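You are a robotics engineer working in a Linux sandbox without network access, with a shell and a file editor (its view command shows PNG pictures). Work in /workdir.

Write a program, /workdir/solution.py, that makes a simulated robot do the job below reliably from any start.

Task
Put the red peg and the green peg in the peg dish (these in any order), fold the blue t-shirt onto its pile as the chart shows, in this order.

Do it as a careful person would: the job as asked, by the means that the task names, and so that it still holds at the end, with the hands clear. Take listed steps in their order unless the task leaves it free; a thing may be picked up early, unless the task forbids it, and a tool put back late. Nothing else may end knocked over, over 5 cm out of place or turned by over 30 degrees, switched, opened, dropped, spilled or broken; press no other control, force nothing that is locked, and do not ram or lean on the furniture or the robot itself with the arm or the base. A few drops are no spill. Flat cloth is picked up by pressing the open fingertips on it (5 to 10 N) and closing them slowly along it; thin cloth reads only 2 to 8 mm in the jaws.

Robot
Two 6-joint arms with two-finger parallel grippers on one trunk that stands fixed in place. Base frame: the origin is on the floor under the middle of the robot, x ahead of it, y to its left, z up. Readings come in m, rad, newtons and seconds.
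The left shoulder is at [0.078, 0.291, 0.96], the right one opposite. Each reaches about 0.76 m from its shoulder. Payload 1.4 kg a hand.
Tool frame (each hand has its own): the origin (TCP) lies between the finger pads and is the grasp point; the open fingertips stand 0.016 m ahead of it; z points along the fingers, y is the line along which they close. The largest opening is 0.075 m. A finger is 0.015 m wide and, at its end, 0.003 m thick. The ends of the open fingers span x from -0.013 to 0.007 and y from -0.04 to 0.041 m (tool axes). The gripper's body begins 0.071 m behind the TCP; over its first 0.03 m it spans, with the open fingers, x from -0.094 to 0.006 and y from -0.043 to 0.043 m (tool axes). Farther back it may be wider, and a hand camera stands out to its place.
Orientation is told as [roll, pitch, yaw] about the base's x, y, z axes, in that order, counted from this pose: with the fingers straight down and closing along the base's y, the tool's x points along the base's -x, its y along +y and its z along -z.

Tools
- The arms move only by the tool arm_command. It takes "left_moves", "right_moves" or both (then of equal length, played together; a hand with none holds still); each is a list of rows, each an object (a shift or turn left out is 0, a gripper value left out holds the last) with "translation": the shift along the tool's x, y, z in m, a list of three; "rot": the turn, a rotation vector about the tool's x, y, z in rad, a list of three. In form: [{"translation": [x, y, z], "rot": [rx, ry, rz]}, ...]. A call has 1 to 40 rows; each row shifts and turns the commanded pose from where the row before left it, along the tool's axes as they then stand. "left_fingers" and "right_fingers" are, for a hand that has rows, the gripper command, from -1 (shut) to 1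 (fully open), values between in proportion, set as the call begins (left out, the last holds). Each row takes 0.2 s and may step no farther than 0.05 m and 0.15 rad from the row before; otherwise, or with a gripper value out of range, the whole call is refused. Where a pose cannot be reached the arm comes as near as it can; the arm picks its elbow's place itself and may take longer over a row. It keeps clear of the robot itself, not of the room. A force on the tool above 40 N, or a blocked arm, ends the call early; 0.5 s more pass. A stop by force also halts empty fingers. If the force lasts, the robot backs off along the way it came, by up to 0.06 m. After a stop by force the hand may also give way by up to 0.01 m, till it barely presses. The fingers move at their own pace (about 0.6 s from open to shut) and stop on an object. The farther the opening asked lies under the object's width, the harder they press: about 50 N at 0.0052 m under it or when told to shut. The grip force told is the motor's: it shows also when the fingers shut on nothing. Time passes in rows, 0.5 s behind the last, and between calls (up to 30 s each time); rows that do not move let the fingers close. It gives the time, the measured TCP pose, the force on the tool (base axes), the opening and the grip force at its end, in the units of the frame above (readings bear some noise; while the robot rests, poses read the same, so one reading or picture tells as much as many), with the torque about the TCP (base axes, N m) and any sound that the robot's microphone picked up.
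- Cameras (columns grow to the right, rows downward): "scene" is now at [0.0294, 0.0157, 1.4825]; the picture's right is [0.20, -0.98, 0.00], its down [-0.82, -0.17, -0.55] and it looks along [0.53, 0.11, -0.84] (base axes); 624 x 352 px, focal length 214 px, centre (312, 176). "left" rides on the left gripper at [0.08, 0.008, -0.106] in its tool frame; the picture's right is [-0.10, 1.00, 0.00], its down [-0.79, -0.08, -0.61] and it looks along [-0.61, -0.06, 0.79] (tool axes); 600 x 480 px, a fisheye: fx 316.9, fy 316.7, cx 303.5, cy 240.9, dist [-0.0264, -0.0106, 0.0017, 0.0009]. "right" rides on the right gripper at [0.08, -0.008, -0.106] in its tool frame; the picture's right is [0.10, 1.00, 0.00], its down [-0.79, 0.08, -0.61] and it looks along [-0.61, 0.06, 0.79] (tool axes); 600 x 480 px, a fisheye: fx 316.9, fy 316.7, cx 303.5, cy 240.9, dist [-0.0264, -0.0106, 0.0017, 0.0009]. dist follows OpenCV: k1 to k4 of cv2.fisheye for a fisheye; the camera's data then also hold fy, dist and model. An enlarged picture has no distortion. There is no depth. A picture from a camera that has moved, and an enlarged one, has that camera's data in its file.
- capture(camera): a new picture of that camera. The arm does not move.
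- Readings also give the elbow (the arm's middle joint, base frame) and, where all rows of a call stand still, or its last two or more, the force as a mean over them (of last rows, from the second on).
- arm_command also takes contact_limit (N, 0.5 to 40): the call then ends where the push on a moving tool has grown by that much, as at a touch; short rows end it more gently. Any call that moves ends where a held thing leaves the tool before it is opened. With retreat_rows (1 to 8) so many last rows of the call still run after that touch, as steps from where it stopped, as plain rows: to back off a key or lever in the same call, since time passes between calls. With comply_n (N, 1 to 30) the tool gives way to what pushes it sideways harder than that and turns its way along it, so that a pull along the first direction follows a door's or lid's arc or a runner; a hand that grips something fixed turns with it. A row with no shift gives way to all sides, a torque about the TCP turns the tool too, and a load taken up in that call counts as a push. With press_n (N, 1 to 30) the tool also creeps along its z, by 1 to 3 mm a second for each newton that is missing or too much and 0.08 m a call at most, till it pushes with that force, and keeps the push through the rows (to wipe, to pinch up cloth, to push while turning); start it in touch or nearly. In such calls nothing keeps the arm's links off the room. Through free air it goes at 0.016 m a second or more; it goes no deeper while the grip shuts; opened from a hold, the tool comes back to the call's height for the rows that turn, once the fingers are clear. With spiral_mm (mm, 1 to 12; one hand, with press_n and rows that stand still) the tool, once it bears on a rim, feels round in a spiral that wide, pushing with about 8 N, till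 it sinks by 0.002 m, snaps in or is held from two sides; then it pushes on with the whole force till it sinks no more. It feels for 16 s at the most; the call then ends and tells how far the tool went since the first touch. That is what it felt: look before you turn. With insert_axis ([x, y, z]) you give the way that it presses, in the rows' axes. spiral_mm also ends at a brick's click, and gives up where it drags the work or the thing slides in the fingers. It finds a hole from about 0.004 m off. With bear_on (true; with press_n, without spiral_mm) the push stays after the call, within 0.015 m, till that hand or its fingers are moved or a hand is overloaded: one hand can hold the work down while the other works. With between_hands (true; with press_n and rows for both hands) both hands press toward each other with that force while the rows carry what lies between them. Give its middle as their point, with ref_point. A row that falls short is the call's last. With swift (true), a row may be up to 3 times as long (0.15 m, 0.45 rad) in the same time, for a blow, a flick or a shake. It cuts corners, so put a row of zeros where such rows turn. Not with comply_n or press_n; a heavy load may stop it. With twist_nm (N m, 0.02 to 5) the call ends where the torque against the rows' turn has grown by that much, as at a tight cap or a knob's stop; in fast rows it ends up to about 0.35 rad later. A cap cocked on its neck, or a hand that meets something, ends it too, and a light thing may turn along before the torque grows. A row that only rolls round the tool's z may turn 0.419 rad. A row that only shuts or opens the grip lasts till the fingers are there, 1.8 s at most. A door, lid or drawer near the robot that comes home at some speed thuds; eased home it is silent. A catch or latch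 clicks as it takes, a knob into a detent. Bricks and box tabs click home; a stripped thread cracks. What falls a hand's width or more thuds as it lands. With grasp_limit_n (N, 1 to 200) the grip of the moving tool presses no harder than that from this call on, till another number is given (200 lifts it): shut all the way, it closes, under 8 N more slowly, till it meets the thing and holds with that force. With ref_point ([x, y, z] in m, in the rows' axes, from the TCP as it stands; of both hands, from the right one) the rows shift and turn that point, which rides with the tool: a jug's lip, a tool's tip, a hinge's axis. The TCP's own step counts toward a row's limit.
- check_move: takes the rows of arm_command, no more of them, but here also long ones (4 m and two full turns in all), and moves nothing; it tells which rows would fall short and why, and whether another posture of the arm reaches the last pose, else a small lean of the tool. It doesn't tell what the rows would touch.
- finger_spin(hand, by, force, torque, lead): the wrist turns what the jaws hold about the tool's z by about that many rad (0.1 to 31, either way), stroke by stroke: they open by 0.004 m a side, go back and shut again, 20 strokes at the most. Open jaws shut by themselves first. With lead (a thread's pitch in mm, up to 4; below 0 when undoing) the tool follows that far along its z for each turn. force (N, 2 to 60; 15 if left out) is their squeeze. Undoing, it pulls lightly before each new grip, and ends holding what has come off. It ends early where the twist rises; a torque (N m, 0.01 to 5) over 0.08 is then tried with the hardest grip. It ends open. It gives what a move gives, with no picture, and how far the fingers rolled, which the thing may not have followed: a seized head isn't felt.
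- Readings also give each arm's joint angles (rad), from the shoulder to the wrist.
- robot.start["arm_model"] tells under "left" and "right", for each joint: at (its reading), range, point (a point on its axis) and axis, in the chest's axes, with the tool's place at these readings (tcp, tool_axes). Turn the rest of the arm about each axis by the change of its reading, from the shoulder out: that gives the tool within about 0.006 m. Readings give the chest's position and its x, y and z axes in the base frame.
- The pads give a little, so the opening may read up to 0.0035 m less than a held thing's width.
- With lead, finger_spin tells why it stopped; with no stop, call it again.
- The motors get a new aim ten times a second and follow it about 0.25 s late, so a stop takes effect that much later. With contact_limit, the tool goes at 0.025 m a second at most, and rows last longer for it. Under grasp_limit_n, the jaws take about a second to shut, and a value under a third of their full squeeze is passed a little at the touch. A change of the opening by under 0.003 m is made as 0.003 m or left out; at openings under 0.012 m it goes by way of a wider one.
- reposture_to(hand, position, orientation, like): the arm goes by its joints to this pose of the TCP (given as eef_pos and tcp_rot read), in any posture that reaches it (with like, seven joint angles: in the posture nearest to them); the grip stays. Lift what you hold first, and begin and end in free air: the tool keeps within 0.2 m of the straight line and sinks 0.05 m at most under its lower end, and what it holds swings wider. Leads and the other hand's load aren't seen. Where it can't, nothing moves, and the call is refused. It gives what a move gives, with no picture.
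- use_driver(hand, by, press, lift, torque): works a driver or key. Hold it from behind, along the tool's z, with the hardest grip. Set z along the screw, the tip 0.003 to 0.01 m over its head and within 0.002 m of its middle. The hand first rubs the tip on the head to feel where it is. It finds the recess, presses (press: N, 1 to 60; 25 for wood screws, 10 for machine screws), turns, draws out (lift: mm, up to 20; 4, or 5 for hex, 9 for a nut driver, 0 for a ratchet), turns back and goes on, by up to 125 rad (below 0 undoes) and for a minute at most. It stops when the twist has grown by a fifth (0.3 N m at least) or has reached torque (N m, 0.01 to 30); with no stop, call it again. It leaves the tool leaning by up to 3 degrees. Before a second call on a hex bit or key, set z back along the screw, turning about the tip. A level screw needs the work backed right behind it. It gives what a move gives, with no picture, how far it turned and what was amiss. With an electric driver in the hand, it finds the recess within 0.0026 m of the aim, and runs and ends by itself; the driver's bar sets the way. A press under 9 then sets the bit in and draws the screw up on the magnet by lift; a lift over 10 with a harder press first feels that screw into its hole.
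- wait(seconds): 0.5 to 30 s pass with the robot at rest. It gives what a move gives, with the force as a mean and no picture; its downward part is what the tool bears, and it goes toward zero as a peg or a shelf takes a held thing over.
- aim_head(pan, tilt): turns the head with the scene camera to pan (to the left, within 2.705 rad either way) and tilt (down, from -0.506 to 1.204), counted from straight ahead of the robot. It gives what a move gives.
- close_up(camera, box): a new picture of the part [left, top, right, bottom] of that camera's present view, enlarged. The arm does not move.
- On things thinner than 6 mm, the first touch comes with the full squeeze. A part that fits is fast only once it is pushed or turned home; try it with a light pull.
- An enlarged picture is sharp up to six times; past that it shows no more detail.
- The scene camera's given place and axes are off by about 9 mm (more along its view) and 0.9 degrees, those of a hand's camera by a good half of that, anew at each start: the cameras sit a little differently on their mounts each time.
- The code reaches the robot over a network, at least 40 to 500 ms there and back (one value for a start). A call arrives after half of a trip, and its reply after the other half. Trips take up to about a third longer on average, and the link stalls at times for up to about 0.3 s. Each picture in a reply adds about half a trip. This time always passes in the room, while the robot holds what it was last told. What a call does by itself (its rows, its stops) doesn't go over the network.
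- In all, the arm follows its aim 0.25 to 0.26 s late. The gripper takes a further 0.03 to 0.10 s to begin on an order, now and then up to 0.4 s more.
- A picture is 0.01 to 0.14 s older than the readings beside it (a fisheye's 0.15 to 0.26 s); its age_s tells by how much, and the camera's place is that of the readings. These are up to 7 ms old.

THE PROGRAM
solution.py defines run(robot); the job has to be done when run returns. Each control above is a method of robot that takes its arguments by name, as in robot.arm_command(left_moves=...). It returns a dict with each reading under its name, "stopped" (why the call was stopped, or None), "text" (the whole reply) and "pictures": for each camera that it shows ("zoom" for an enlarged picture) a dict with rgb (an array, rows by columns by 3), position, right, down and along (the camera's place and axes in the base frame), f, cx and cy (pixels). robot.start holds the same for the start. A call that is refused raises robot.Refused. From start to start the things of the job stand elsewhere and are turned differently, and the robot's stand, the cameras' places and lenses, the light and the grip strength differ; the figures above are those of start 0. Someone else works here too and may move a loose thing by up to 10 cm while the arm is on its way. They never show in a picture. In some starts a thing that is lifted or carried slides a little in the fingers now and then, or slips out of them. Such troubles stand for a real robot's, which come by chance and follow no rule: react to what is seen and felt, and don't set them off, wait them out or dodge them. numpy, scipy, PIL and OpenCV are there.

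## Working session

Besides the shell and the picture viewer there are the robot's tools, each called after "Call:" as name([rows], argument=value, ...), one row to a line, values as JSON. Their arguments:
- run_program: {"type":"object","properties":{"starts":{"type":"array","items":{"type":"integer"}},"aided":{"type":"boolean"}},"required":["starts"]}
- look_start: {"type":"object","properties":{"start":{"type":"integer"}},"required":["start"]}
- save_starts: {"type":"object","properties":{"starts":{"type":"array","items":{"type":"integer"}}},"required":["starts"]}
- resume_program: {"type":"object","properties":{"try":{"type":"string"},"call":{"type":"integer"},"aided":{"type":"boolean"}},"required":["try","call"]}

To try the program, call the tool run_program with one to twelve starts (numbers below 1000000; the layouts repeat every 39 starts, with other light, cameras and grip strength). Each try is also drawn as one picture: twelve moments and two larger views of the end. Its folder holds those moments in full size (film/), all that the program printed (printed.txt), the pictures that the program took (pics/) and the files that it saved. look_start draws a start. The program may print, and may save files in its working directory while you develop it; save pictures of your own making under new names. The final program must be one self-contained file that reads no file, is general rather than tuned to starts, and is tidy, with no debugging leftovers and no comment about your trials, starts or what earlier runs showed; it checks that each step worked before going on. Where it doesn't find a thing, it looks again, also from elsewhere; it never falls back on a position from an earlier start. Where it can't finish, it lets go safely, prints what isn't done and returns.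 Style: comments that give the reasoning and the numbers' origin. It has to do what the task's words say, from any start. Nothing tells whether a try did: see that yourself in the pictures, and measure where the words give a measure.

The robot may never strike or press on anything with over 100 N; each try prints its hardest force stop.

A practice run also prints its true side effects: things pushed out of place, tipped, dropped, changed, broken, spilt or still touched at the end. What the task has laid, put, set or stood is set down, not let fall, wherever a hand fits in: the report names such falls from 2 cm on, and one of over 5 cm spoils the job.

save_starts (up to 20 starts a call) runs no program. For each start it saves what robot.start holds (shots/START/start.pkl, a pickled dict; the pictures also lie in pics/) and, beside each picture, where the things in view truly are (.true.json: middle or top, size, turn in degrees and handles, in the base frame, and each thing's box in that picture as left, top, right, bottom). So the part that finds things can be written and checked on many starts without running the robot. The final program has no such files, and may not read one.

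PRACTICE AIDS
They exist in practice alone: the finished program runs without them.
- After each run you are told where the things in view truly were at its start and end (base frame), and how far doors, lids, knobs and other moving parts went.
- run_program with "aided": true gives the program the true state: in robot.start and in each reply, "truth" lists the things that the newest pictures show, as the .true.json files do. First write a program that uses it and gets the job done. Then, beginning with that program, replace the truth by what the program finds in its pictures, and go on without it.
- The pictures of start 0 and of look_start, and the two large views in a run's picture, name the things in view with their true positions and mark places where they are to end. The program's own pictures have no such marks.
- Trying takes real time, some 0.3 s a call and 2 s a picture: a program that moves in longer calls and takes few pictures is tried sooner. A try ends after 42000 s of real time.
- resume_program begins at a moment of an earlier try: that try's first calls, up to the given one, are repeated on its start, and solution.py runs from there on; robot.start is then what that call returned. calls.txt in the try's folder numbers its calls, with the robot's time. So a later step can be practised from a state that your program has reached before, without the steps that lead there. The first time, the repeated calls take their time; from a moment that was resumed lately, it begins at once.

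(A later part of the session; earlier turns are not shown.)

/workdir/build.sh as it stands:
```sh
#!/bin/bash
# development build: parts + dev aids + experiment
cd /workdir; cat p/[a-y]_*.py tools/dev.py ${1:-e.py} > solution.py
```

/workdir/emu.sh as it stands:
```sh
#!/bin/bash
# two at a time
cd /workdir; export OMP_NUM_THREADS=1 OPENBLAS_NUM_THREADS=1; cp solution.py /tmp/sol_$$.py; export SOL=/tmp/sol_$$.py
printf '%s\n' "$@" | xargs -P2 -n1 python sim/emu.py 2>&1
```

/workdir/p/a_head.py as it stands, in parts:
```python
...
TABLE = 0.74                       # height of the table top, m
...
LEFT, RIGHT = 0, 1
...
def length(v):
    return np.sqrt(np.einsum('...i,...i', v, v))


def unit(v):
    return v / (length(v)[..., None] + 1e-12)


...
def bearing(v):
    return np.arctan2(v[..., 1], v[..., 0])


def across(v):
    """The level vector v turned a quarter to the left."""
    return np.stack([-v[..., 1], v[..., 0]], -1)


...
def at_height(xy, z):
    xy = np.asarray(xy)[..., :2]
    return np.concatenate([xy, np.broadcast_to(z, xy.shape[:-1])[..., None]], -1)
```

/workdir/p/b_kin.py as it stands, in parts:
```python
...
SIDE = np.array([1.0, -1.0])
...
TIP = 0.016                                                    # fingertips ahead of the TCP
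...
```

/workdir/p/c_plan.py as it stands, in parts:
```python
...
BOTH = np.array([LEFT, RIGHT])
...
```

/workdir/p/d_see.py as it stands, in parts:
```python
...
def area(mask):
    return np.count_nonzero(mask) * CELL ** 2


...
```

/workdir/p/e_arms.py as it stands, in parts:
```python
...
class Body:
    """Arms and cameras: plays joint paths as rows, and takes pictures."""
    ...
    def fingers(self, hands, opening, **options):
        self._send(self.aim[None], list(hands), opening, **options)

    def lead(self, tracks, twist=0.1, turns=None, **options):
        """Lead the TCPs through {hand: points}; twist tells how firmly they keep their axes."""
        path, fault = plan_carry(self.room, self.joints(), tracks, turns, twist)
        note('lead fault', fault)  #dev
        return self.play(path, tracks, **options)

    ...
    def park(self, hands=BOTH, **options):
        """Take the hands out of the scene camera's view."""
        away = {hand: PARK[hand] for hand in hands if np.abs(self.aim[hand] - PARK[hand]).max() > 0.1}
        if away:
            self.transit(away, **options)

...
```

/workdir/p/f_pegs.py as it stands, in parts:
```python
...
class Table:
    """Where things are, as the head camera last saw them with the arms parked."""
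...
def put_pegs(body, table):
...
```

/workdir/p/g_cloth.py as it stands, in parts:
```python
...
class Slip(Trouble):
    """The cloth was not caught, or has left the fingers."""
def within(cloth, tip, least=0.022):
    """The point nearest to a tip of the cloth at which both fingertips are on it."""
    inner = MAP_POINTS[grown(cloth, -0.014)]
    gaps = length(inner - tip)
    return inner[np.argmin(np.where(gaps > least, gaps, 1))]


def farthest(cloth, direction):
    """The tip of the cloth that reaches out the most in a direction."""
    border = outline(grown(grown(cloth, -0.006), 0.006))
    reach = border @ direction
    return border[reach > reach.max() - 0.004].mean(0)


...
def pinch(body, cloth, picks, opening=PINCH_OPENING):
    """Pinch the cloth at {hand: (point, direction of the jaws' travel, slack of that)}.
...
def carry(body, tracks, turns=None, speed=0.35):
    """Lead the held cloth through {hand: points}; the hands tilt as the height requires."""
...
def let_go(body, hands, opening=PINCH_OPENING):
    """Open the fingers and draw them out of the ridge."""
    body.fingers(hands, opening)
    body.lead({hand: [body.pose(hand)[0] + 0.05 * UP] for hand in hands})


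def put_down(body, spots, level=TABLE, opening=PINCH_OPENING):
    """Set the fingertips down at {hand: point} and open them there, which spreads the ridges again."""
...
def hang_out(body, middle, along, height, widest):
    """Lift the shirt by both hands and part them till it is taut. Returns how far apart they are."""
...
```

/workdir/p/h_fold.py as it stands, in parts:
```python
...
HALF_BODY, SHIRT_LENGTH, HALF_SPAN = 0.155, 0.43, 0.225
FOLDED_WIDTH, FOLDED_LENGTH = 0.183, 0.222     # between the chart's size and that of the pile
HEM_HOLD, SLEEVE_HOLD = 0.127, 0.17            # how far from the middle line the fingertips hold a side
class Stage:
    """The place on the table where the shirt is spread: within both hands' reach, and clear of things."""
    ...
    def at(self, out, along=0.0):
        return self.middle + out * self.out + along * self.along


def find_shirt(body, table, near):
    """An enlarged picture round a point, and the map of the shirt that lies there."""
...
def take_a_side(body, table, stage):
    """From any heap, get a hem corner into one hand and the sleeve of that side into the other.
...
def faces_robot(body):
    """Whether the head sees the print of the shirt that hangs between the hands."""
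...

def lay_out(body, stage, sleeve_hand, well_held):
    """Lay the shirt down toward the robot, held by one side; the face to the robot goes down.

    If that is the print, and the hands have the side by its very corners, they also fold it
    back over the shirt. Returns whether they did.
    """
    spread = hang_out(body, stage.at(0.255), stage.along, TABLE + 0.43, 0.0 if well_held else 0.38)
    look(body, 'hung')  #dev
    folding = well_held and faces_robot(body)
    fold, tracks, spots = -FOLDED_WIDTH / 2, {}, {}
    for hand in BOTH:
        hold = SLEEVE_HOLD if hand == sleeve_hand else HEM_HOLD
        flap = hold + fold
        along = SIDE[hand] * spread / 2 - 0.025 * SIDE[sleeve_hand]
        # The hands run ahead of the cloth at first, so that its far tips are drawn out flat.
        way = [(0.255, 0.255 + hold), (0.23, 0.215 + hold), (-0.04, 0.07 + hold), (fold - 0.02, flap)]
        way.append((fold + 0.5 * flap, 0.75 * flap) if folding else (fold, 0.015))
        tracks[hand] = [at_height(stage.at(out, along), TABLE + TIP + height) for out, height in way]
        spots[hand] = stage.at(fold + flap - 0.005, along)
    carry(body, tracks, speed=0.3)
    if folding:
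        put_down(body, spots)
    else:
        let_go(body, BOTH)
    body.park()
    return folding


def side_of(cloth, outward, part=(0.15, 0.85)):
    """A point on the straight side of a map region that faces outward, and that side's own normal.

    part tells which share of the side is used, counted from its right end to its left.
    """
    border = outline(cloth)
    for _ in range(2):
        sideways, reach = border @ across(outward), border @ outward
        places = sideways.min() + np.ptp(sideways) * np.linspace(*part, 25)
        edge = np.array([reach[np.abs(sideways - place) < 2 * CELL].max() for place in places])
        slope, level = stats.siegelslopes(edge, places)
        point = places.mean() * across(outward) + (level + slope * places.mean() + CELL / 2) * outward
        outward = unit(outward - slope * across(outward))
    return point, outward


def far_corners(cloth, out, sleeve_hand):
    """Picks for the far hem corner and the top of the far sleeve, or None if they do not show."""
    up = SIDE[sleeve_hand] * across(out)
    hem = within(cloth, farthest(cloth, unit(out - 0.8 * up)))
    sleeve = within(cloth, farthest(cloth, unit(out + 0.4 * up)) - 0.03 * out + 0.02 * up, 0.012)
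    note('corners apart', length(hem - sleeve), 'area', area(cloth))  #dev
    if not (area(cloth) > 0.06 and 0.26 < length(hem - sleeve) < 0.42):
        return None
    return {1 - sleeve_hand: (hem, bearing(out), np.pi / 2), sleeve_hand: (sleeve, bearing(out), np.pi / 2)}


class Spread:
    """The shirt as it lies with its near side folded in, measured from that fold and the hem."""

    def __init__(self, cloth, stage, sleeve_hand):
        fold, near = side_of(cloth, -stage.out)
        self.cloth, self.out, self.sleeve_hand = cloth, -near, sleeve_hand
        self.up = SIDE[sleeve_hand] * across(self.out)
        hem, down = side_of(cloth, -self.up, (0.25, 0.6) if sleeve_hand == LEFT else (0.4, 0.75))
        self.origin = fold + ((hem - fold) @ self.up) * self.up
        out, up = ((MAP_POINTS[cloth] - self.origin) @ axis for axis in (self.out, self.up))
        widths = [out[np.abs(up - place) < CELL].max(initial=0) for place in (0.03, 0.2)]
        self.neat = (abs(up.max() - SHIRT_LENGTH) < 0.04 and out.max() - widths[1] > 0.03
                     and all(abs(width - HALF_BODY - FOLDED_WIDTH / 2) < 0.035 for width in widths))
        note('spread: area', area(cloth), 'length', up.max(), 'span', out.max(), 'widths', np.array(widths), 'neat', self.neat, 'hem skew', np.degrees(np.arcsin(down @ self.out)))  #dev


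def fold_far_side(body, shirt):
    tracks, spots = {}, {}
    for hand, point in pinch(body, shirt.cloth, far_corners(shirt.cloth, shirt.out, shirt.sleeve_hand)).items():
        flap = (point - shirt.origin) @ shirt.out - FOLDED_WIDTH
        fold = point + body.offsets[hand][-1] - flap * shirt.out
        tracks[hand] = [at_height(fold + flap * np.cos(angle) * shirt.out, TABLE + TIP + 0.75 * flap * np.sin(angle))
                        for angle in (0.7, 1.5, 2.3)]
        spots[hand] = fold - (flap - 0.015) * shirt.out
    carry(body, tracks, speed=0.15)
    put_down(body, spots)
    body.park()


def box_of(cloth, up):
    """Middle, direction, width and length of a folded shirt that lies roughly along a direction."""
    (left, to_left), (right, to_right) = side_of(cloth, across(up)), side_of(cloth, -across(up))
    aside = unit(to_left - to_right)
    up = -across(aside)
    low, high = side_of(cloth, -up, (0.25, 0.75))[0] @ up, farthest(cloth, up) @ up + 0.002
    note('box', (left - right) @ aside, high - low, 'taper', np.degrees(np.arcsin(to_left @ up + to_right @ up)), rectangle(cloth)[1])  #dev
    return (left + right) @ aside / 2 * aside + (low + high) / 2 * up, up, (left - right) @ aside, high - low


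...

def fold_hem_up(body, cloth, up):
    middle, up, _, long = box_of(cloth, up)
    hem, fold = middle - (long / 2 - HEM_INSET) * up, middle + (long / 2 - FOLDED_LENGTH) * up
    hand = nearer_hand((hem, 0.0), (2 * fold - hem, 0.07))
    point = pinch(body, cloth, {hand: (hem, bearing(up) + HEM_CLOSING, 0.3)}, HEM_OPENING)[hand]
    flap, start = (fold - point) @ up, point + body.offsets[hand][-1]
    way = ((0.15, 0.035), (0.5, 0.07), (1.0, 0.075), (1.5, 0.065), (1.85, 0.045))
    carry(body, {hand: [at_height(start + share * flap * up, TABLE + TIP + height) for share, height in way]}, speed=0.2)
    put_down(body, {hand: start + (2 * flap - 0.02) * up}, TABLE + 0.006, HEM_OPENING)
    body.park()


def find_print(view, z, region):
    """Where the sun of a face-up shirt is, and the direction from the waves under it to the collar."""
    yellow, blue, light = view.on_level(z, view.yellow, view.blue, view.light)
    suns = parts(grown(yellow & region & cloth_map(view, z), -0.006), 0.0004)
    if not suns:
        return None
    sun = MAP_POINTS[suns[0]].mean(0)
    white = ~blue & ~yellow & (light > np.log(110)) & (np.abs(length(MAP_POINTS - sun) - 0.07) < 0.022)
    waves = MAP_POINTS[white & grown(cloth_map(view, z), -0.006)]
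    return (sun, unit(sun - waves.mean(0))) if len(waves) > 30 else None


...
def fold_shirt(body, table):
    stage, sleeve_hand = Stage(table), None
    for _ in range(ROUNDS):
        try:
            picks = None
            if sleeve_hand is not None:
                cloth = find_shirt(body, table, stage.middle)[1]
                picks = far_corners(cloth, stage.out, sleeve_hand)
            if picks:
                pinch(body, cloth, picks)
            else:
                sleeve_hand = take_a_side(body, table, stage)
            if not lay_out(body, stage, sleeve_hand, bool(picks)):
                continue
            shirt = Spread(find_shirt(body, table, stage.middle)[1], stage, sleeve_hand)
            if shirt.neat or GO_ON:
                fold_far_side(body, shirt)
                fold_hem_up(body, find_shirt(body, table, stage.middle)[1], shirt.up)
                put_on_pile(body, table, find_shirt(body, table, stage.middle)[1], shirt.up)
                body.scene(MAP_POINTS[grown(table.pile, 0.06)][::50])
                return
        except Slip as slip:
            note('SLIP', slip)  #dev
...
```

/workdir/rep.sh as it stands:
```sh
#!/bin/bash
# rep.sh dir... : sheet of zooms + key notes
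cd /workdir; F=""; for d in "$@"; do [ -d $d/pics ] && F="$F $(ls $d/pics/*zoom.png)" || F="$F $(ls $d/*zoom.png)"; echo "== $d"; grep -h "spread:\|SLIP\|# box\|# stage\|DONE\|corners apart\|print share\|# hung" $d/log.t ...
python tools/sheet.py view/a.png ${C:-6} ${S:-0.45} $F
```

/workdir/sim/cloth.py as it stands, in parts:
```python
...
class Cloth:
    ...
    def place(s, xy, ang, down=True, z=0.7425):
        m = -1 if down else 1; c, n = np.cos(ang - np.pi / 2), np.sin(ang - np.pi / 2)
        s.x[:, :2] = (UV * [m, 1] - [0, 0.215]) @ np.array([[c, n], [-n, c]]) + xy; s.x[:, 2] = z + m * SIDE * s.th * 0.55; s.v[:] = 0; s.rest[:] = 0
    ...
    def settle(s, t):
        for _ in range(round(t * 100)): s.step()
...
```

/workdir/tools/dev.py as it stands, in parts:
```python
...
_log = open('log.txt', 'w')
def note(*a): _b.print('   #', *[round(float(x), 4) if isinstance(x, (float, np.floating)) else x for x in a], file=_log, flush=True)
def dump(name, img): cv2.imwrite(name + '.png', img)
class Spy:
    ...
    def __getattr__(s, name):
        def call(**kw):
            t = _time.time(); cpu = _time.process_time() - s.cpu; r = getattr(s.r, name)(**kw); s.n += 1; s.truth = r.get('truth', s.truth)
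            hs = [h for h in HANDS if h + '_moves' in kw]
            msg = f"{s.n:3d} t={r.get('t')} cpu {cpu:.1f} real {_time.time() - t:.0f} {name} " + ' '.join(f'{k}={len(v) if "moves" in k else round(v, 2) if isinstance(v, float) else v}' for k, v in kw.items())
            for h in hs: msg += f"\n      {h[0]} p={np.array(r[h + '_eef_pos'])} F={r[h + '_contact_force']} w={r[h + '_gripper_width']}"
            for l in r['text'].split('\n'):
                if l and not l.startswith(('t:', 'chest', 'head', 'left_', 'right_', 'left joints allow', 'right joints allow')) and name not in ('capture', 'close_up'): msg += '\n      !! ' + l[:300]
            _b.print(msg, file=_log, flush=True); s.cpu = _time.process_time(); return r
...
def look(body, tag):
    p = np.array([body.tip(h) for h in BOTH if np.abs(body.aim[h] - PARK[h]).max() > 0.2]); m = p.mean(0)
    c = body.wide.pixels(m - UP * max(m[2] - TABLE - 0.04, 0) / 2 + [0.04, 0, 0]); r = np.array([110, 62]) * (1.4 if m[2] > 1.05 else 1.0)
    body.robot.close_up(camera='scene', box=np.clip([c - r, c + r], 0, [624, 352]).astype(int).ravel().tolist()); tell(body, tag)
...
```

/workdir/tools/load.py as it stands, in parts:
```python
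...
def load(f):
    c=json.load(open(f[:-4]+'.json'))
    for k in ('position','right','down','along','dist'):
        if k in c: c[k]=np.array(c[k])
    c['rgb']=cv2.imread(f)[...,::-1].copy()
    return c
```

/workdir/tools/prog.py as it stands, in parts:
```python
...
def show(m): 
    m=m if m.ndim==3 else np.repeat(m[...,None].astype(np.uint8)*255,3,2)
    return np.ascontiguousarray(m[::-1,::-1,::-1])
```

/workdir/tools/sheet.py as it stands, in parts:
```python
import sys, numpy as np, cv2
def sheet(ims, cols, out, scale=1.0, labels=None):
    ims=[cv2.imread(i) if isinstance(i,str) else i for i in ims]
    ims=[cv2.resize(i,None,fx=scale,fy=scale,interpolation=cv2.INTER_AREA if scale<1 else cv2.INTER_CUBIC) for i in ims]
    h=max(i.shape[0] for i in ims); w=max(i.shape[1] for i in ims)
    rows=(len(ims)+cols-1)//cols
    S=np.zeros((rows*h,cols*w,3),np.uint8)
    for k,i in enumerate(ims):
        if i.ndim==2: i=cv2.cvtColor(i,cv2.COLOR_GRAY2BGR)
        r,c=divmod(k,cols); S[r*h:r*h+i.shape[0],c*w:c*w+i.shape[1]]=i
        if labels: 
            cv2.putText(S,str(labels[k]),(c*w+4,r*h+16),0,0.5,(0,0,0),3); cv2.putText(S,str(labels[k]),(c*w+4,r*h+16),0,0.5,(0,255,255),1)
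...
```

View /workdir/view/a.png

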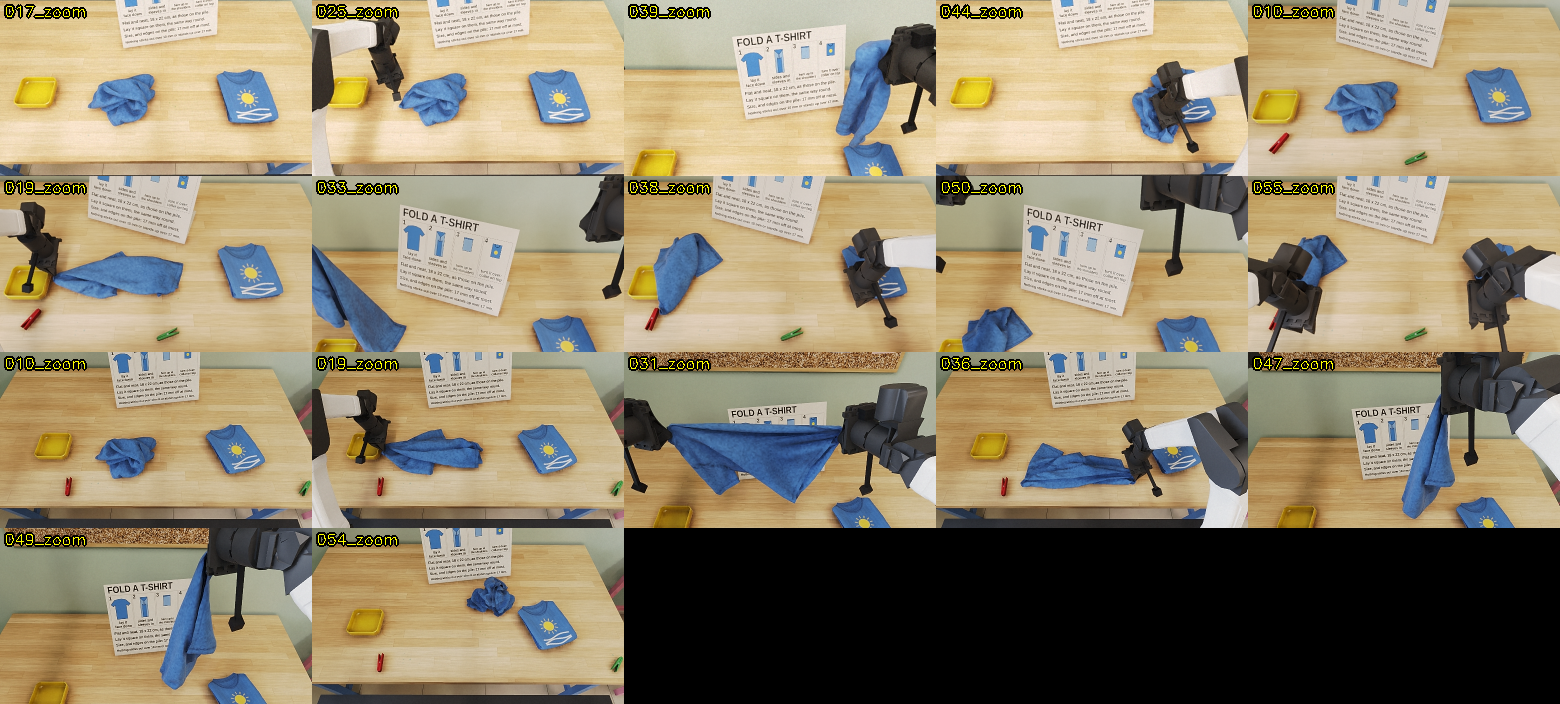

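```bash
cd /workdir && sed -n 150,200p sim/emu.py; grep -n "def place" -A8 sim/cloth.py; python - <<'E'
import re
s=open('p/h_fold.py').read()
s=s.replace("0.0 if well_held else 0.38)","0.38)")
s=s.replace("    stage, sleeve_hand = Stage(table), None\n","    stage, sleeve_hand = Stage(table), None\n    sleeve_hand = globals().get('KNOWN')  #dev\n")
open('p/h_fold.py','w').write(s)
E
```

```text
        else:
            h = HANDS.index(cam); c0 = s.st0['pictures'][cam]; W, H = 600, 480; c = {k: v for k, v in c0.items() if k != 'rgb'}; t = dict(c)
            p0, R0 = np.array(s.st0[cam + '_eef_pos']), Rot.from_euler('xyz', s.st0[cam + '_tcp_rot']).as_matrix() @ DOWN
            for o, (p, R, _), e in ((c, forward(BOTH, s.q), (0, np.eye(3))), (t, s.true(), s.cerr[cam])):
                o['position'] = p[h] + R[h] @ (R0.T @ (c0['position'] - p0) + e[0])
                for k in ('along', 'right', 'down'): o[k] = R[h] @ e[1] @ R0.T @ c0[k]
        c['rgb'] = np.clip(cv2.GaussianBlur(s.render(t, W, H), (0, 0), 0.6) + s.rg.normal(size=(H, W, 3)) * 2, 0, 255).astype(np.uint8)
        if s.out: cv2.imwrite(f"{s.out}/{s.n:03d}_{cam if box is None else 'zoom'}.png", c['rgb'][..., ::-1])
        return c
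    def capture(s, camera): s.idle(0.3); s.n += 1; r = dict(text='', stopped=None); r['pictures'] = {camera: s.picture(camera)}; r['truth'] = s.truth(); return r
    def close_up(s, camera, box): s.idle(0.3); s.n += 1; r = dict(text='', stopped=None); r['pictures'] = {'zoom': s.picture(camera, box)}; r['truth'] = s.truth(); return r
G2 = {}; prog.use(G2, 'c')
if __name__ == '__main__':
    src = open(os.environ.get('SOL', '/workdir/solution.py')).read()
    for n in map(int, sys.argv[1:]):
        out = f'/tmp/emu/{n}'; os.system(f'rm -rf {out}; mkdir -p {out}'); os.chdir(out); t = time.time()
        e = Emu(n, out, **eval(os.environ.get('EMU', '{}'))); g = {'EMU': e}; exec(compile(src, 'solution.py', 'exec'), g); g['run'](e); e.idle(1); e.capture('scene')
        log = open('log.txt').read() if os.path.exists('log.txt') else ''
        print(n, f't={e.t:.0f} awake {e.awake:.0f} calls {e.n} real {time.time() - t:.0f}', e.notes, 'pegs', [int(1000 * np.linalg.norm(p[0][:2] - e.L['dish'][:2])) for p in e.pegs], log[log.index('Traceback'):][-int(os.environ.get('TB', 400)):] if 'Traceback' in log else '', flush=True)
65:    def place(s, xy, ang, down=True, z=0.7425):
66-        m = -1 if down else 1; c, n = np.cos(ang - np.pi / 2), np.sin(ang - np.pi / 2)
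67-        s.x[:, :2] = (UV * [m, 1] - [0, 0.215]) @ np.array([[c, n], [-n, c]]) + xy; s.x[:, 2] = z + m * SIDE * s.th * 0.55; s.v[:] = 0; s.rest[:] = 0
68-    def hits(s, xy):
69-        """(triangle, weights, z) of every layer over a point of the table, lowest first."""
70-        X = s.x[T][:, :, :3].astype(float); a, b, c = X[:, 0], X[:, 1], X[:, 2]; cr = lambda u, w: u[:, 0] * w[:, 1] - u[:, 1] * w[:, 0]
71-        A = cr(b - a, c - a); A = np.where(abs(A) < 1e-9, 1e-9, A); p = xy[:2] - a[:, :2]; wb = cr(p, c - a) / A; wc = cr(b - a, p) / A; wa = 1 - wb - wc
72-        return sorted([(k, np.array([wa[k], wb[k], wc[k]]), wa[k] * a[k, 2] + wb[k] * b[k, 2] + wc[k] * c[k, 2]) for k in np.flatnonzero((wa >= 0) & (wb >= 0) & (wc >= 0))], key=lambda h: h[2])
73-    def step(s, ai=None, aw=None, a0=None, a1=None):
```

```bash
cd /workdir && cat > e.py <<'E'
ROUNDS, GO_ON = 4, True
HEM_INSET, HEM_CLOSING, HEM_OPENING = 0.022, 0.0, 0.04
EDGE_INSET, EDGE_CLOSING, EDGE_OPENING = 0.015, 0.0, 0.04
def main(robot):
    body = Body(robot); table = Table(body)
    if "EMU" not in globals(): put_pegs(body, table); note('PEGS DONE')
    elif __import__('os').environ.get('FLAT'):
        st = Stage(table); h = int(__import__('os').environ['FLAT']); globals()['KNOWN'] = h
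        EMU.cl.place(st.at(0.02), bearing(SIDE[h] * st.along), True); EMU.cl.settle(0.2)
    fold_shirt(body, table); note('ALL DONE')
E
./build.sh; (FLAT=0 TB=1200 ./emu.sh 2 & FLAT=1 TB=1200 ./emu.sh 5; wait); ./rep.sh /tmp/emu/2 /tmp/emu/5
```

```text
5 t=106 awake 58 calls 91 real 46 [(12.7, 'overstretched')] pegs [203, 490] 
2 t=104 awake 60 calls 85 real 53 [(12.2, 'overstretched')] pegs [219, 497] 
== /tmp/emu/2
stage [0.38 0.  ] -0.0 cost 0.0243|stage [0.38 0.  ] -0.0 cost 0.0243|corners apart 0.3352 area 0.1351|print share 0.0|corners apart 0.3288 area 0.0957|print share 0.0106|spread: area 0.0849 length 0.4249 span 0.2677 widths [0.202 0.194] neat False hem skew 1.1768|corners apart 0.3189 area 0.0849|box 0.1958 0.4249 taper -2.0057 [0.254 0.435]|box 0.2366 0.1937 taper -31.8733 [0.201 0.274]|ALL DONE|

== /tmp/emu/5
stage [0.38 0.03] -0.0 cost 0.0261|stage [0.38 0.03] -0.0 cost 0.0261|corners apart 0.3364 area 0.1392|print share 0.0|corners apart 0.3346 area 0.0997|print share 0.0116|spread: area 0.0882 length 0.4374 span 0.285 widths [0.185 0.201] neat False hem skew -5.7116|corners apart 0.3347 area 0.0882|box 0.1986 0.4346 taper 2.0467 [0.206 0.447]|box 0.2034 0.233 taper 22.6256 [0.216 0.239]|ALL DONE|
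```

View /workdir/view/a.png

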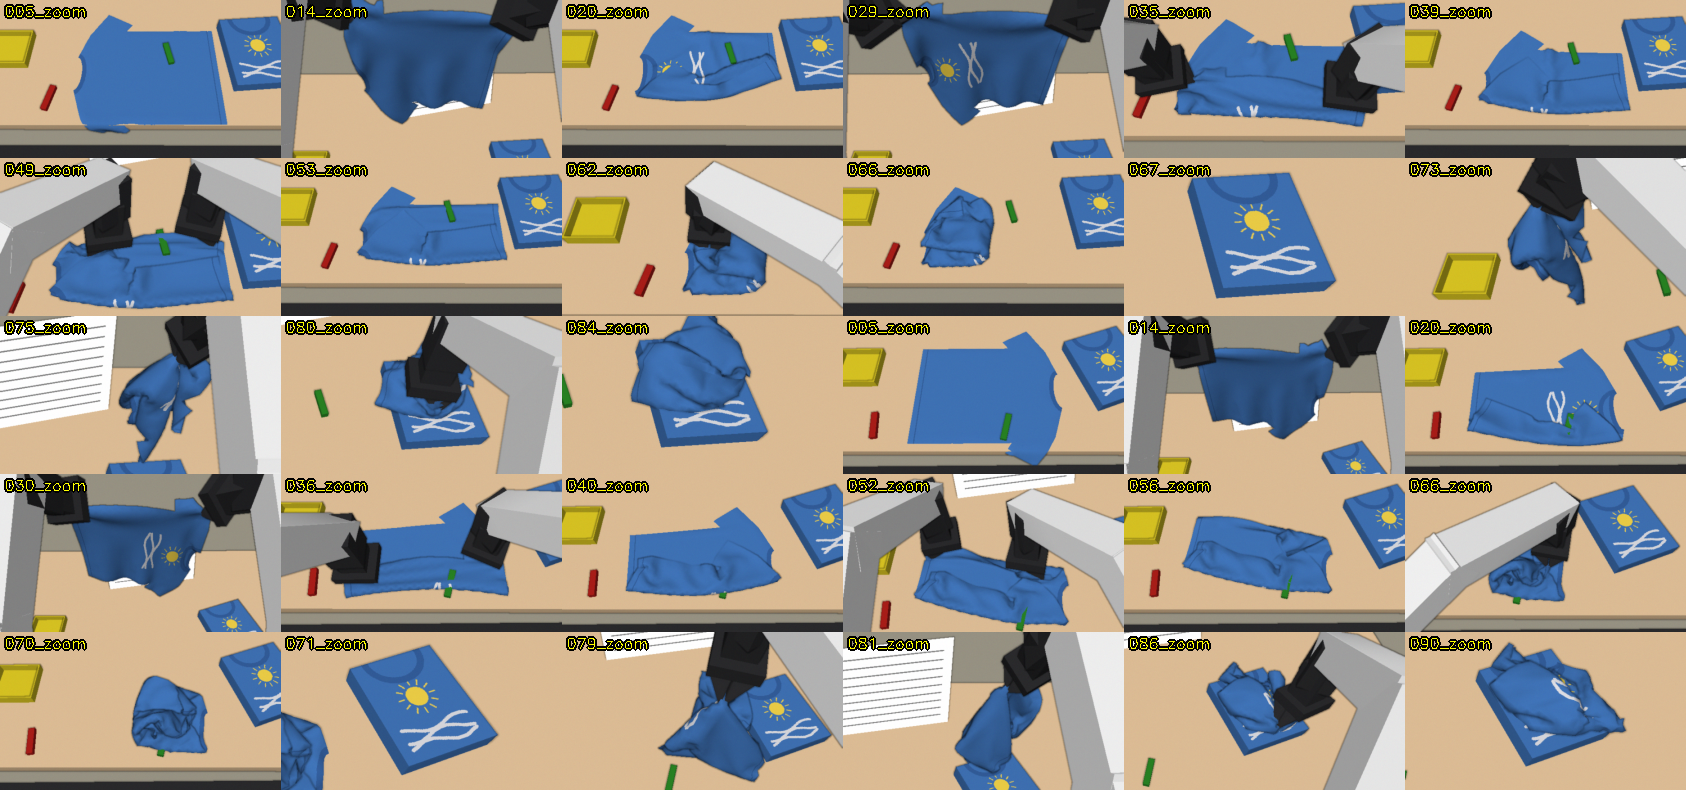

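```bash
cd /workdir && python - <<'E'
import pickle,numpy as np
L=pickle.load(open('sim/layouts.pkl','rb'))
for n in sorted(L):
    l=L[n]; p=np.array(l['pile']); c=np.array([np.cos(p[2]+np.pi/2),np.sin(p[2]+np.pi/2)]); a=np.array([-c[1],c[0]])
    nl=p[:2]-0.095*c+0.065*a; fl=p[:2]+0.095*c+0.065*a
    print(n,'pile',p[:2].round(2),'collar',round(np.degrees(p[2])+90),'front',round(np.degrees(l['front'][0])),round(l['front'][1],2),'dish',np.round(l['dish'][:2],2),'L near %.2f far %.2f'%(np.linalg.norm(nl-[.06,.3]),np.linalg.norm(fl-[.06,.3])),'R near %.2f far %.2f'%(np.linalg.norm(p[:2]-0.1*c-[.06,-.3]),np.linalg.norm(p[:2]+0.1*c-[.06,-.3])), 'chart',np.round(l['chart'][:2],2))
E
```

```text
0 pile [ 0.6  -0.37] collar 2 front 1 0.38 dish [0.53 0.28] L near 0.76 far 0.88 R near 0.45 far 0.65 chart [ 0.85 -0.16]
1 pile [ 0.52 -0.21] collar -4 front 1 0.34 dish [0.45 0.46] L near 0.57 far 0.72 R near 0.37 far 0.56 chart [0.85 0.13]
2 pile [ 0.46 -0.34] collar 4 front 0 0.24 dish [0.48 0.43] L near 0.65 far 0.75 R near 0.31 far 0.50 chart [ 0.77 -0.07]
3 pile [ 0.37 -0.47] collar -3 front 0 0.19 dish [0.28 0.13] L near 0.74 far 0.82 R near 0.27 far 0.44 chart [ 0.62 -0.15]
4 pile [ 0.54 -0.37] collar -11 front 1 0.28 dish [0.45 0.4 ] L near 0.71 far 0.85 R near 0.39 far 0.59 chart [0.79 0.05]
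5 pile [ 0.47 -0.34] collar 19 front -1 0.22 dish [0.48 0.43] L near 0.68 far 0.73 R near 0.33 far 0.51 chart [ 0.75 -0.02]
6 pile [ 0.64 -0.37] collar 12 front 0 0.3 dish [0.37 0.46] L near 0.79 far 0.88 R near 0.49 far 0.68 chart [0.81 0.04]
7 pile [ 0.56 -0.38] collar -6 front 0 0.33 dish [0.46 0.35] L near 0.74 far 0.87 R near 0.41 far 0.61 chart [ 0.87 -0.08]
8 pile [ 0.42 -0.22] collar 13 front 0 0.18 dish [0.25 0.53] L near 0.54 far 0.62 R near 0.27 far 0.46 chart [0.68 0.12]
9 pile [ 0.46 -0.29] collar -27 front 0 0.21 dish [0.38 0.35] L near 0.60 far 0.77 R near 0.31 far 0.49 chart [0.67 0.24]
10 pile [ 0.56 -0.24] collar 24 front -1 0.26 dish [0.34 0.44] L near 0.65 far 0.71 R near 0.41 far 0.60 chart [0.76 0.18]
11 pile [ 0.41 -0.15] collar 17 front 1 0.21 dish [0.36 0.47] L near 0.48 far 0.56 R near 0.28 far 0.48 chart [0.76 0.2 ]
12 pile [ 0.41 -0.12] collar 7 front 0 0.1 dish [0.3  0.39] L near 0.45 far 0.56 R near 0.30 far 0.49 chart [0.64 0.2 ]
13 pile [ 0.43 -0.19] collar 1 front 0 0.23 dish [0.37 0.49] L near 0.51 far 0.63 R near 0.29 far 0.49 chart [ 0.73 -0.03]
14 pile [ 0.36 -0.25] collar -12 front 1 0.2 dish [0.36 0.56] L near 0.51 far 0.65 R near 0.22 far 0.40 chart [0.7  0.15]
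15 pile [ 0.46 -0.39] collar 2 front -1 0.25 dish [0.48 0.33] L near 0.70 far 0.80 R near 0.32 far 0.51 chart [ 0.74 -0.08]
16 pile [ 0.45 -0.55] collar 0 front 1 0.22 dish [0.4  0.11] L near 0.84 far 0.92 R near 0.38 far 0.55 chart [ 0.7 -0.3]
17 pile [ 0.56 -0.49] collar -15 front -1 0.23 dish [0.48 0.23] L near 0.82 far 0.97 R near 0.43 far 0.63 chart [ 0.77 -0.04]
18 pile [ 0.42 -0.14] collar 17 front 0 0.1 dish [0.38 0.53] L near 0.48 far 0.55 R near 0.29 far 0.49 chart [0.66 0.04]
19 pile [ 0.48 -0.41] collar -30 front -1 0.24 dish [0.48 0.33] L near 0.71 far 0.88 R near 0.33 far 0.53 chart [ 0.76 -0.01]
20 pile [ 0.52 -0.41] collar -1 front 0 0.24 dish [0.36 0.33] L near 0.74 far 0.85 R near 0.38 far 0.57 chart [0.74 0.  ]
21 pile [ 0.46 -0.1 ] collar -2 front 0 0.1 dish [0.34 0.39] L near 0.45 far 0.60 R near 0.37 far 0.54 chart [0.75 0.11]
22 pile [ 0.11 -0.41] collar -51 front -45 0.15 dish [0.61 0.2 ] L near 0.59 far 0.76 R near 0.03 far 0.22 chart [ 0.55 -0.42]
23 pile [ 0.24 -0.45] collar -29 front -45 0.24 dish [0.68 0.11] L near 0.66 far 0.79 R near 0.14 far 0.33 chart [ 0.62 -0.41]
24 pile [ 0.56 -0.23] collar -18 front 1 0.29 dish [0.53 0.53] L near 0.61 far 0.79 R near 0.42 far 0.60 chart [0.85 0.23]
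25 pile [ 0.48 -0.33] collar 7 front 0 0.2 dish [0.43 0.43] L near 0.66 far 0.75 R near 0.32 far 0.52 chart [0.69 0.09]
26 pile [ 0.46 -0.25] collar 13 front 0 0.27 dish [0.42 0.39] L near 0.59 far 0.67 R near 0.31 far 0.50 chart [0.77 0.2 ]
27 pile [ 0.51 -0.27] collar -21 front 0 0.24 dish [0.48 0.38] L near 0.61 far 0.78 R near 0.36 far 0.54 chart [ 0.73 -0.05]
28 pile [ 0.65 -0.37] collar 9 front 0 0.29 dish [0.53 0.38] L near 0.79 far 0.89 R near 0.49 far 0.69 chart [0.81 0.05]
29 pile [ 0.17 -0.65] collar -50 front -45 0.34 dish [0.64 0.02] L near 0.84 far 1.01 R near 0.28 far 0.46 chart [ 0.62 -0.64]
30 pile [ 0.53 -0.4 ] collar 0 front -1 0.28 dish [0.42 0.26] L near 0.74 far 0.85 R near 0.39 far 0.58 chart [ 0.75 -0.14]
31 pile [ 0.51 -0.25] collar -22 front 0 0.29 dish [0.41 0.55] L near 0.60 far 0.77 R near 0.37 far 0.55 chart [0.76 0.06]
32 pile [ 0.43 -0.35] collar 2 front 0 0.1 dish [0.38 0.38] L near 0.65 far 0.74 R near 0.28 far 0.47 chart [ 0.64 -0.01]
33 pile [ 0.16 -0.51] collar -53 front -46 0.22 dish [ 0.49 -0.06] L near 0.70 far 0.87 R near 0.13 far 0.33 chart [ 0.49 -0.46]
34 pile [ 0.57 -0.1 ] collar -14 front -1 0.28 dish [0.52 0.5 ] L near 0.54 far 0.72 R near 0.47 far 0.63 chart [0.8  0.19]
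35 pile [ 0.56 -0.34] collar 31 front 0 0.28 dish [0.53 0.43] L near 0.74 far 0.77 R near 0.43 far 0.59 chart [0.81 0.12]
36 pile [ 0.39 -0.52] collar -25 front -1 0.22 dish [0.48 0.23] L near 0.77 far 0.92 R near 0.30 far 0.49 chart [ 0.75 -0.29]
37 pile [ 0.41 -0.38] collar -12 front 0 0.19 dish [0.43 0.38] L near 0.66 far 0.79 R near 0.26 far 0.46 chart [0.66 0.01]
38 pile [ 0.45 -0.42] collar 2 front 0 0.19 dish [0.43 0.28] L near 0.72 far 0.81 R near 0.31 far 0.50 chart [ 0.69 -0.21]
```

```bash
cd /workdir && python - <<'E'
s=open('p/h_fold.py').read()
a=s.index("def lay_out("); b=s.index("def side_of(")
s=s[:a]+'''def lay_out(body, table, stage, sleeve_hand, beyond):
    """Lay the shirt down toward the robot, held by one side; the face to the robot goes down.

    If that is the print, and it is known how far each hand holds it beyond the side seam, they
    also fold that side back over the shirt. Returns whether they did.
    """
    spread = hang_out(body, stage.at(0.255), stage.along, TABLE + 0.43, 0.38)
    look(body, 'hung')  #dev
    folding = beyond is not None and faces_robot(body)
    fold, tracks, alongs = -FOLDED_WIDTH / 2, {}, SIDE * spread / 2 - 0.025 * SIDE[sleeve_hand]
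    for hand in BOTH:
        hold = HALF_BODY - 0.01 + beyond[hand] if beyond else SLEEVE_HOLD if hand == sleeve_hand else HEM_HOLD
        # The hands run ahead of the cloth at first, so that its far tips are drawn out flat.
        way = [(0.255, 0.255 + hold), (0.23, 0.215 + hold), (-0.02, 0.07 + hold), (fold - 0.01, hold + fold + 0.01)]
        if not folding:
            way.append((fold - 0.02, 0.015))
        tracks[hand] = [at_height(stage.at(out, alongs[hand]), TABLE + TIP + height) for out, height in way]
    carry(body, tracks, speed=0.3)
    if folding:
        edge, out = far_seam(find_shirt(body, table, stage.middle)[1], stage.out, sleeve_hand)
        spots = {}
        for hand in BOTH:
            tip = body.tip(hand)
            short = (edge + np.median(body.offsets[hand], 0) - tip[:2]) @ out - FOLDED_WIDTH + beyond[hand]
            spots[hand], tracks[hand] = tip[:2] + short * out, [at_height(tip[:2] + 0.8 * short * out, TABLE + 0.05)]
            note('near fold', hand, 'beyond', beyond[hand], 'short', short, 'edge', (edge - stage.middle) @ out)  #dev
        carry(body, tracks, speed=0.15)
        put_down(body, spots)
    else:
        let_go(body, BOTH)
    body.park()
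    return folding


'''+s[b:]
a=s.index("def far_corners("); b=s.index("class Spread")
s=s[:a]+'''def far_seam(cloth, out, sleeve_hand):
    """The far side of the shirt's body, between hem and sleeve."""
    return side_of(cloth, out, (0.1, 0.45) if sleeve_hand == LEFT else (0.55, 0.9))


def far_corners(cloth, out, sleeve_hand):
    """Picks for the far hem corner and the top of the far sleeve, or None if they do not show."""
    up = SIDE[sleeve_hand] * across(out)
    hem = within(cloth, farthest(cloth, unit(out - 0.8 * up)) + 0.015 * up, 0.0)
    sleeve = within(cloth, farthest(cloth, unit(out + 0.4 * up)) - 0.03 * out + 0.02 * up, 0.012)
    note('corners apart', length(hem - sleeve), 'area', area(cloth))  #dev
    if not (area(cloth) > 0.06 and 0.24 < length(hem - sleeve) < 0.42):
        return None
    return {1 - sleeve_hand: (within(cloth, hem + 0.01 * up, 0.0), bearing(up), 0.7), sleeve_hand: (sleeve, bearing(out), np.pi / 2)}


'''+s[b:]
a=s.index("def fold_far_side("); b=s.index("def box_of(")
s=s[:a]+'''def turn_over(body, points, flaps, way, level):
    """Fold held edges over: each hand goes from its point by twice its flap, along a level direction."""
    tracks, spots = {}, {}
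    for hand, flap in flaps.items():
        start = points[hand] + body.offsets[hand][-1]
        tracks[hand] = [at_height(start + flap * (1 - np.cos(angle)) * way, TABLE + TIP + 0.005 + min(0.7 * flap, ARC) * np.sin(angle))
                        for angle in (0.5, 1.0, 1.5, 2.0, 2.5)]
        spots[hand] = start + (2 * flap - PATCH) * way
    carry(body, tracks, speed=0.2)
    if SWEEP:
        carry(body, {hand: [at_height(spot, level + TIP + 0.014)] for hand, spot in spots.items()}, speed=0.15)
        look(body, 'down')  #dev
        body.fingers(spots, 0.03)
        body.lead({hand: [at_height(spot + 0.04 * way, level + TIP + 0.014), at_height(spot + 0.05 * way, level + 0.07)] for hand, spot in spots.items()}, 0.012, speed=0.15)
    else:
        put_down(body, spots, level)
    body.park()


def fold_far_side(body, shirt):
    picks = far_corners(shirt.cloth, shirt.out, shirt.sleeve_hand)
    if not picks:
        raise Slip('the far side does not show')
    picks[shirt.sleeve_hand] = (within(shirt.cloth, farthest(shirt.cloth, shirt.out), 0.02), bearing(shirt.up), 0.7)
    points = pinch(body, shirt.cloth, picks)
    flaps = {hand: (point - shirt.origin) @ shirt.out - FOLDED_WIDTH for hand, point in points.items()}
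    note('far flaps', flaps)  #dev
    turn_over(body, points, flaps, -shirt.out, TABLE + 0.003)


'''+s[b:]
a=s.index("def fold_hem_up("); b=s.index("def find_print(")
s=s[:a]+'''def fold_hem_up(body, cloth, up):
    middle, up, wide, long = box_of(cloth, up)
    hem, fold = middle - (long / 2 - HEM_INSET) * up, middle + (long / 2 - FOLDED_LENGTH) * up
    # The hand at the hem's end takes the far corner, and the other reaches across for the near one.
    picks = {hand: (hem - (wide / 2 - 0.03) * SIDE[hand] * -across(up), bearing(across(up)), 0.5) for hand in BOTH}
    points = pinch(body, cloth, picks)
    turn_over(body, points, {hand: (fold - point) @ up for hand, point in points.items()}, up, TABLE + 0.006)


'''+s[b:]
s=s.replace('''            if picks:
                pinch(body, cloth, picks)
            else:
                sleeve_hand = take_a_side(body, table, stage)
            if not lay_out(body, stage, sleeve_hand, bool(picks)):
                continue''','''            if picks:
                seam, out = far_seam(cloth, stage.out, sleeve_hand)
                beyond = {hand: np.clip((point - seam) @ out, -0.03, 0.06) for hand, point in pinch(body, cloth, picks).items()}
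            else:
                sleeve_hand, beyond = take_a_side(body, table, stage), None
            if not lay_out(body, table, stage, sleeve_hand, beyond):
                continue''')
open('p/h_fold.py','w').write(s)
s=open('tools/dev.py').read()
s=s.replace("            t = _time.time(); cpu","            if _time.time() - _T0 > CAP * 60: raise TimeoutError('dev cap')\n            t = _time.time(); cpu")
s=s.replace("def note(","_T0 = _time.time(); CAP = 50; import os as _os, re as _re; START = int(_re.findall(r'\\d+', _os.getcwd())[-1])\ndef note(")
open('tools/dev.py','w').write(s)
E
cat > e.py <<'E'
ROUNDS, GO_ON = 5, True
HEM_INSET, ARC, PATCH, SWEEP = 0.015, 0.11, 0.015, START % 2
EDGE_INSET, EDGE_CLOSING, EDGE_OPENING = 0.015, 0.0, 0.04
def main(robot):
    body = Body(robot); table = Table(body)
    if "EMU" not in globals(): put_pegs(body, table); note('PEGS DONE')
    elif _os.environ.get('FLAT'):
        st = Stage(table); h = int(_os.environ['FLAT']); globals()['KNOWN'] = h
        EMU.cl.place(st.at(0.02), bearing(SIDE[h] * st.along), False); EMU.cl.settle(0.2)
    fold_shirt(body, table); note('ALL DONE')
E
./build.sh; (FLAT=0 TB=1200 ./emu.sh 2 & FLAT=1 TB=1200 ./emu.sh 5; wait); ./rep.sh /tmp/emu/2 /tmp/emu/5; grep -h "near fold\|far flaps\|pinch" /tmp/emu/[25]/log.txt
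```

```text
2 t=64 awake 38 calls 53 real 32 [(12.1, 'overstretched'), (44.7, 'arms meet'), (53.9, 'overstretched'), (54.0, 'arms meet'), (54.0, 'overstretched'), (54.0, 'arms meet'), (54.0, 'overstretched'), (54.1, 'arms meet'), (54.1, 'overstretched'), (54.1, 'arms meet'), (54.1, 'overstretched'), (54.5, 'arms meet'), (54.5, 'overstretched'), (54.5, 'arms meet'), (54.5, 'overstretched'), (54.6, 'arms meet'), (54.6, 'overstretched'), (54.6, 'arms meet'), (54.6, 'overstretched'), (54.7, 'arms meet'), (54.7, 'overstretched'), (54.7, 'arms meet'), (54.7, 'overstretched'), (54.8, 'arms meet'), (54.8, 'overstretched'), (54.8, 'arms meet'), (54.8, 'overstretched'), (54.9, 'arms meet'), (54.9, 'overstretched'), (54.9, 'arms meet'), (54.9, 'overstretched'), (55.0, 'arms meet'), (55.0, 'overstretched'), (55.0, 'arms meet'), (55.0, 'overstretched'), (55.1, 'arms meet')] pegs [219, 497] Traceback (most recent call last):
  File "solution.py", line 1243, in run
    try: main(Spy(robot))
         ~~~~^^^^^^^^^^^^
  File "solution.py", line 1263, in main
    fold_shirt(body, table); note('ALL DONE')
    ~~~~~~~~~~^^^^^^^^^^^^^
  File "solution.py", line 1202, in fold_shirt
    fold_hem_up(body, find_shirt(body, table, stage.middle)[1], shirt.up)
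    ~~~~~~~~~~~^^^^^^^^^^^^^^^^^^^^^^^^^^^^^^^^^^^^^^^^^^^^^^^^^^^^^^^^^^
  File "solution.py", line 1144, in fold_hem_up
    turn_over(body, points, {hand: (fold - point) @ up for hand, point in points.items()}, up, TABLE + 0.006)
    ~~~~~~~~~^^^^^^^^^^^^^^^^^^^^^^^^^^^^^^^^^^^^^^^^^^^^^^^^^^^^^^^^^^^^^^^^^^^^^^^^^^^^^^^^^^^^^^^^^^^^^^^^
  File "solution.py", line 1110, in turn_over
    body.park()
    ~~~~~~~~~^^
  File "solution.py", line 579, in park
    self.transit(away, **options)
    ~~~~~~~~~~~~^^^^^^^^^^^^^^^^^
  File "solution.py", line 572, in transit
    raise Trouble('no free way for the arms')
Trouble: no free way for the arms


5 t=82 awake 44 calls 69 real 41 [(12.6, 'overstretched'), (43.7, 'arms meet')] pegs [203, 490] 
== /tmp/emu/2
stage [0.38 0.  ] -0.0 cost 0.0243|stage [0.38 0.  ] -0.0 cost 0.0243|corners apart 0.3401 area 0.135|print share 0.0119|spread: area 0.0976 length 0.4309 span 0.2982 widths [0.225 0.227] neat True hem skew -1.0733|corners apart 0.3256 area 0.0976|box 0.1843 0.4256 taper 17.357 [0.247 0.43 ]|

== /tmp/emu/5
stage [0.38 0.03] -0.0 cost 0.0261|stage [0.38 0.03] -0.0 cost 0.0261|corners apart 0.3377 area 0.1393|print share 0.0107|spread: area 0.0984 length 0.42 span 0.3034 widths [0.238 0.233] neat True hem skew 2.9155|corners apart 0.3224 area 0.0984|box 0.1813 0.4264 taper 5.3629 [0.225 0.434]|box 0.2251 0.2152 taper 0.8515 [0.219 0.232]|ALL DONE|

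   # pinch 1 [ 0.536 -0.208] closing 101.4592 tilt 0.075
   # pinch 0 [0.576 0.12 ] closing 180.0 tilt 0.225
   # near fold 0 beyond 0.0226 short 0.0553 edge 0.1095
   # near fold 1 beyond -0.0139 short -0.0106 edge 0.1095
   # pinch 1 [ 0.45 -0.22] closing 89.6777 tilt 0.0
   # pinch 0 [0.546 0.07 ] closing 83.9481 tilt 0.225
   # far flaps {1: np.float64(0.029529915756438818), 0: np.float64(0.08669074797767973)}
   # pinch 0 [ 0.264 -0.228] closing 4.277 tilt 0.3
   # pinch 1 [ 0.388 -0.237] closing 176.0919 tilt 0.075
   # pinch 0 [0.528 0.212] closing 90.0 tilt 0.075
   # pinch 1 [ 0.58  -0.112] closing 154.2857 tilt 0.375
   # near fold 0 beyond -0.0216 short -0.0119 edge 0.0969
   # near fold 1 beyond 0.0291 short 0.0593 edge 0.0969
   # pinch 0 [0.45  0.226] closing 95.1219 tilt 0.0
   # pinch 1 [ 0.534 -0.06 ] closing 95.1219 tilt 0.3
   # far flaps {0: np.float64(0.038681366112155585), 1: np.float64(0.09580252925302712)}
   # pinch 0 [0.374 0.243] closing 2.6779 tilt 0.0
   # pinch 1 [0.253 0.237] closing 178.5854 tilt 0.45
   # pinch 1 [0.308 0.007] closing 98.6984 tilt 0.0
```

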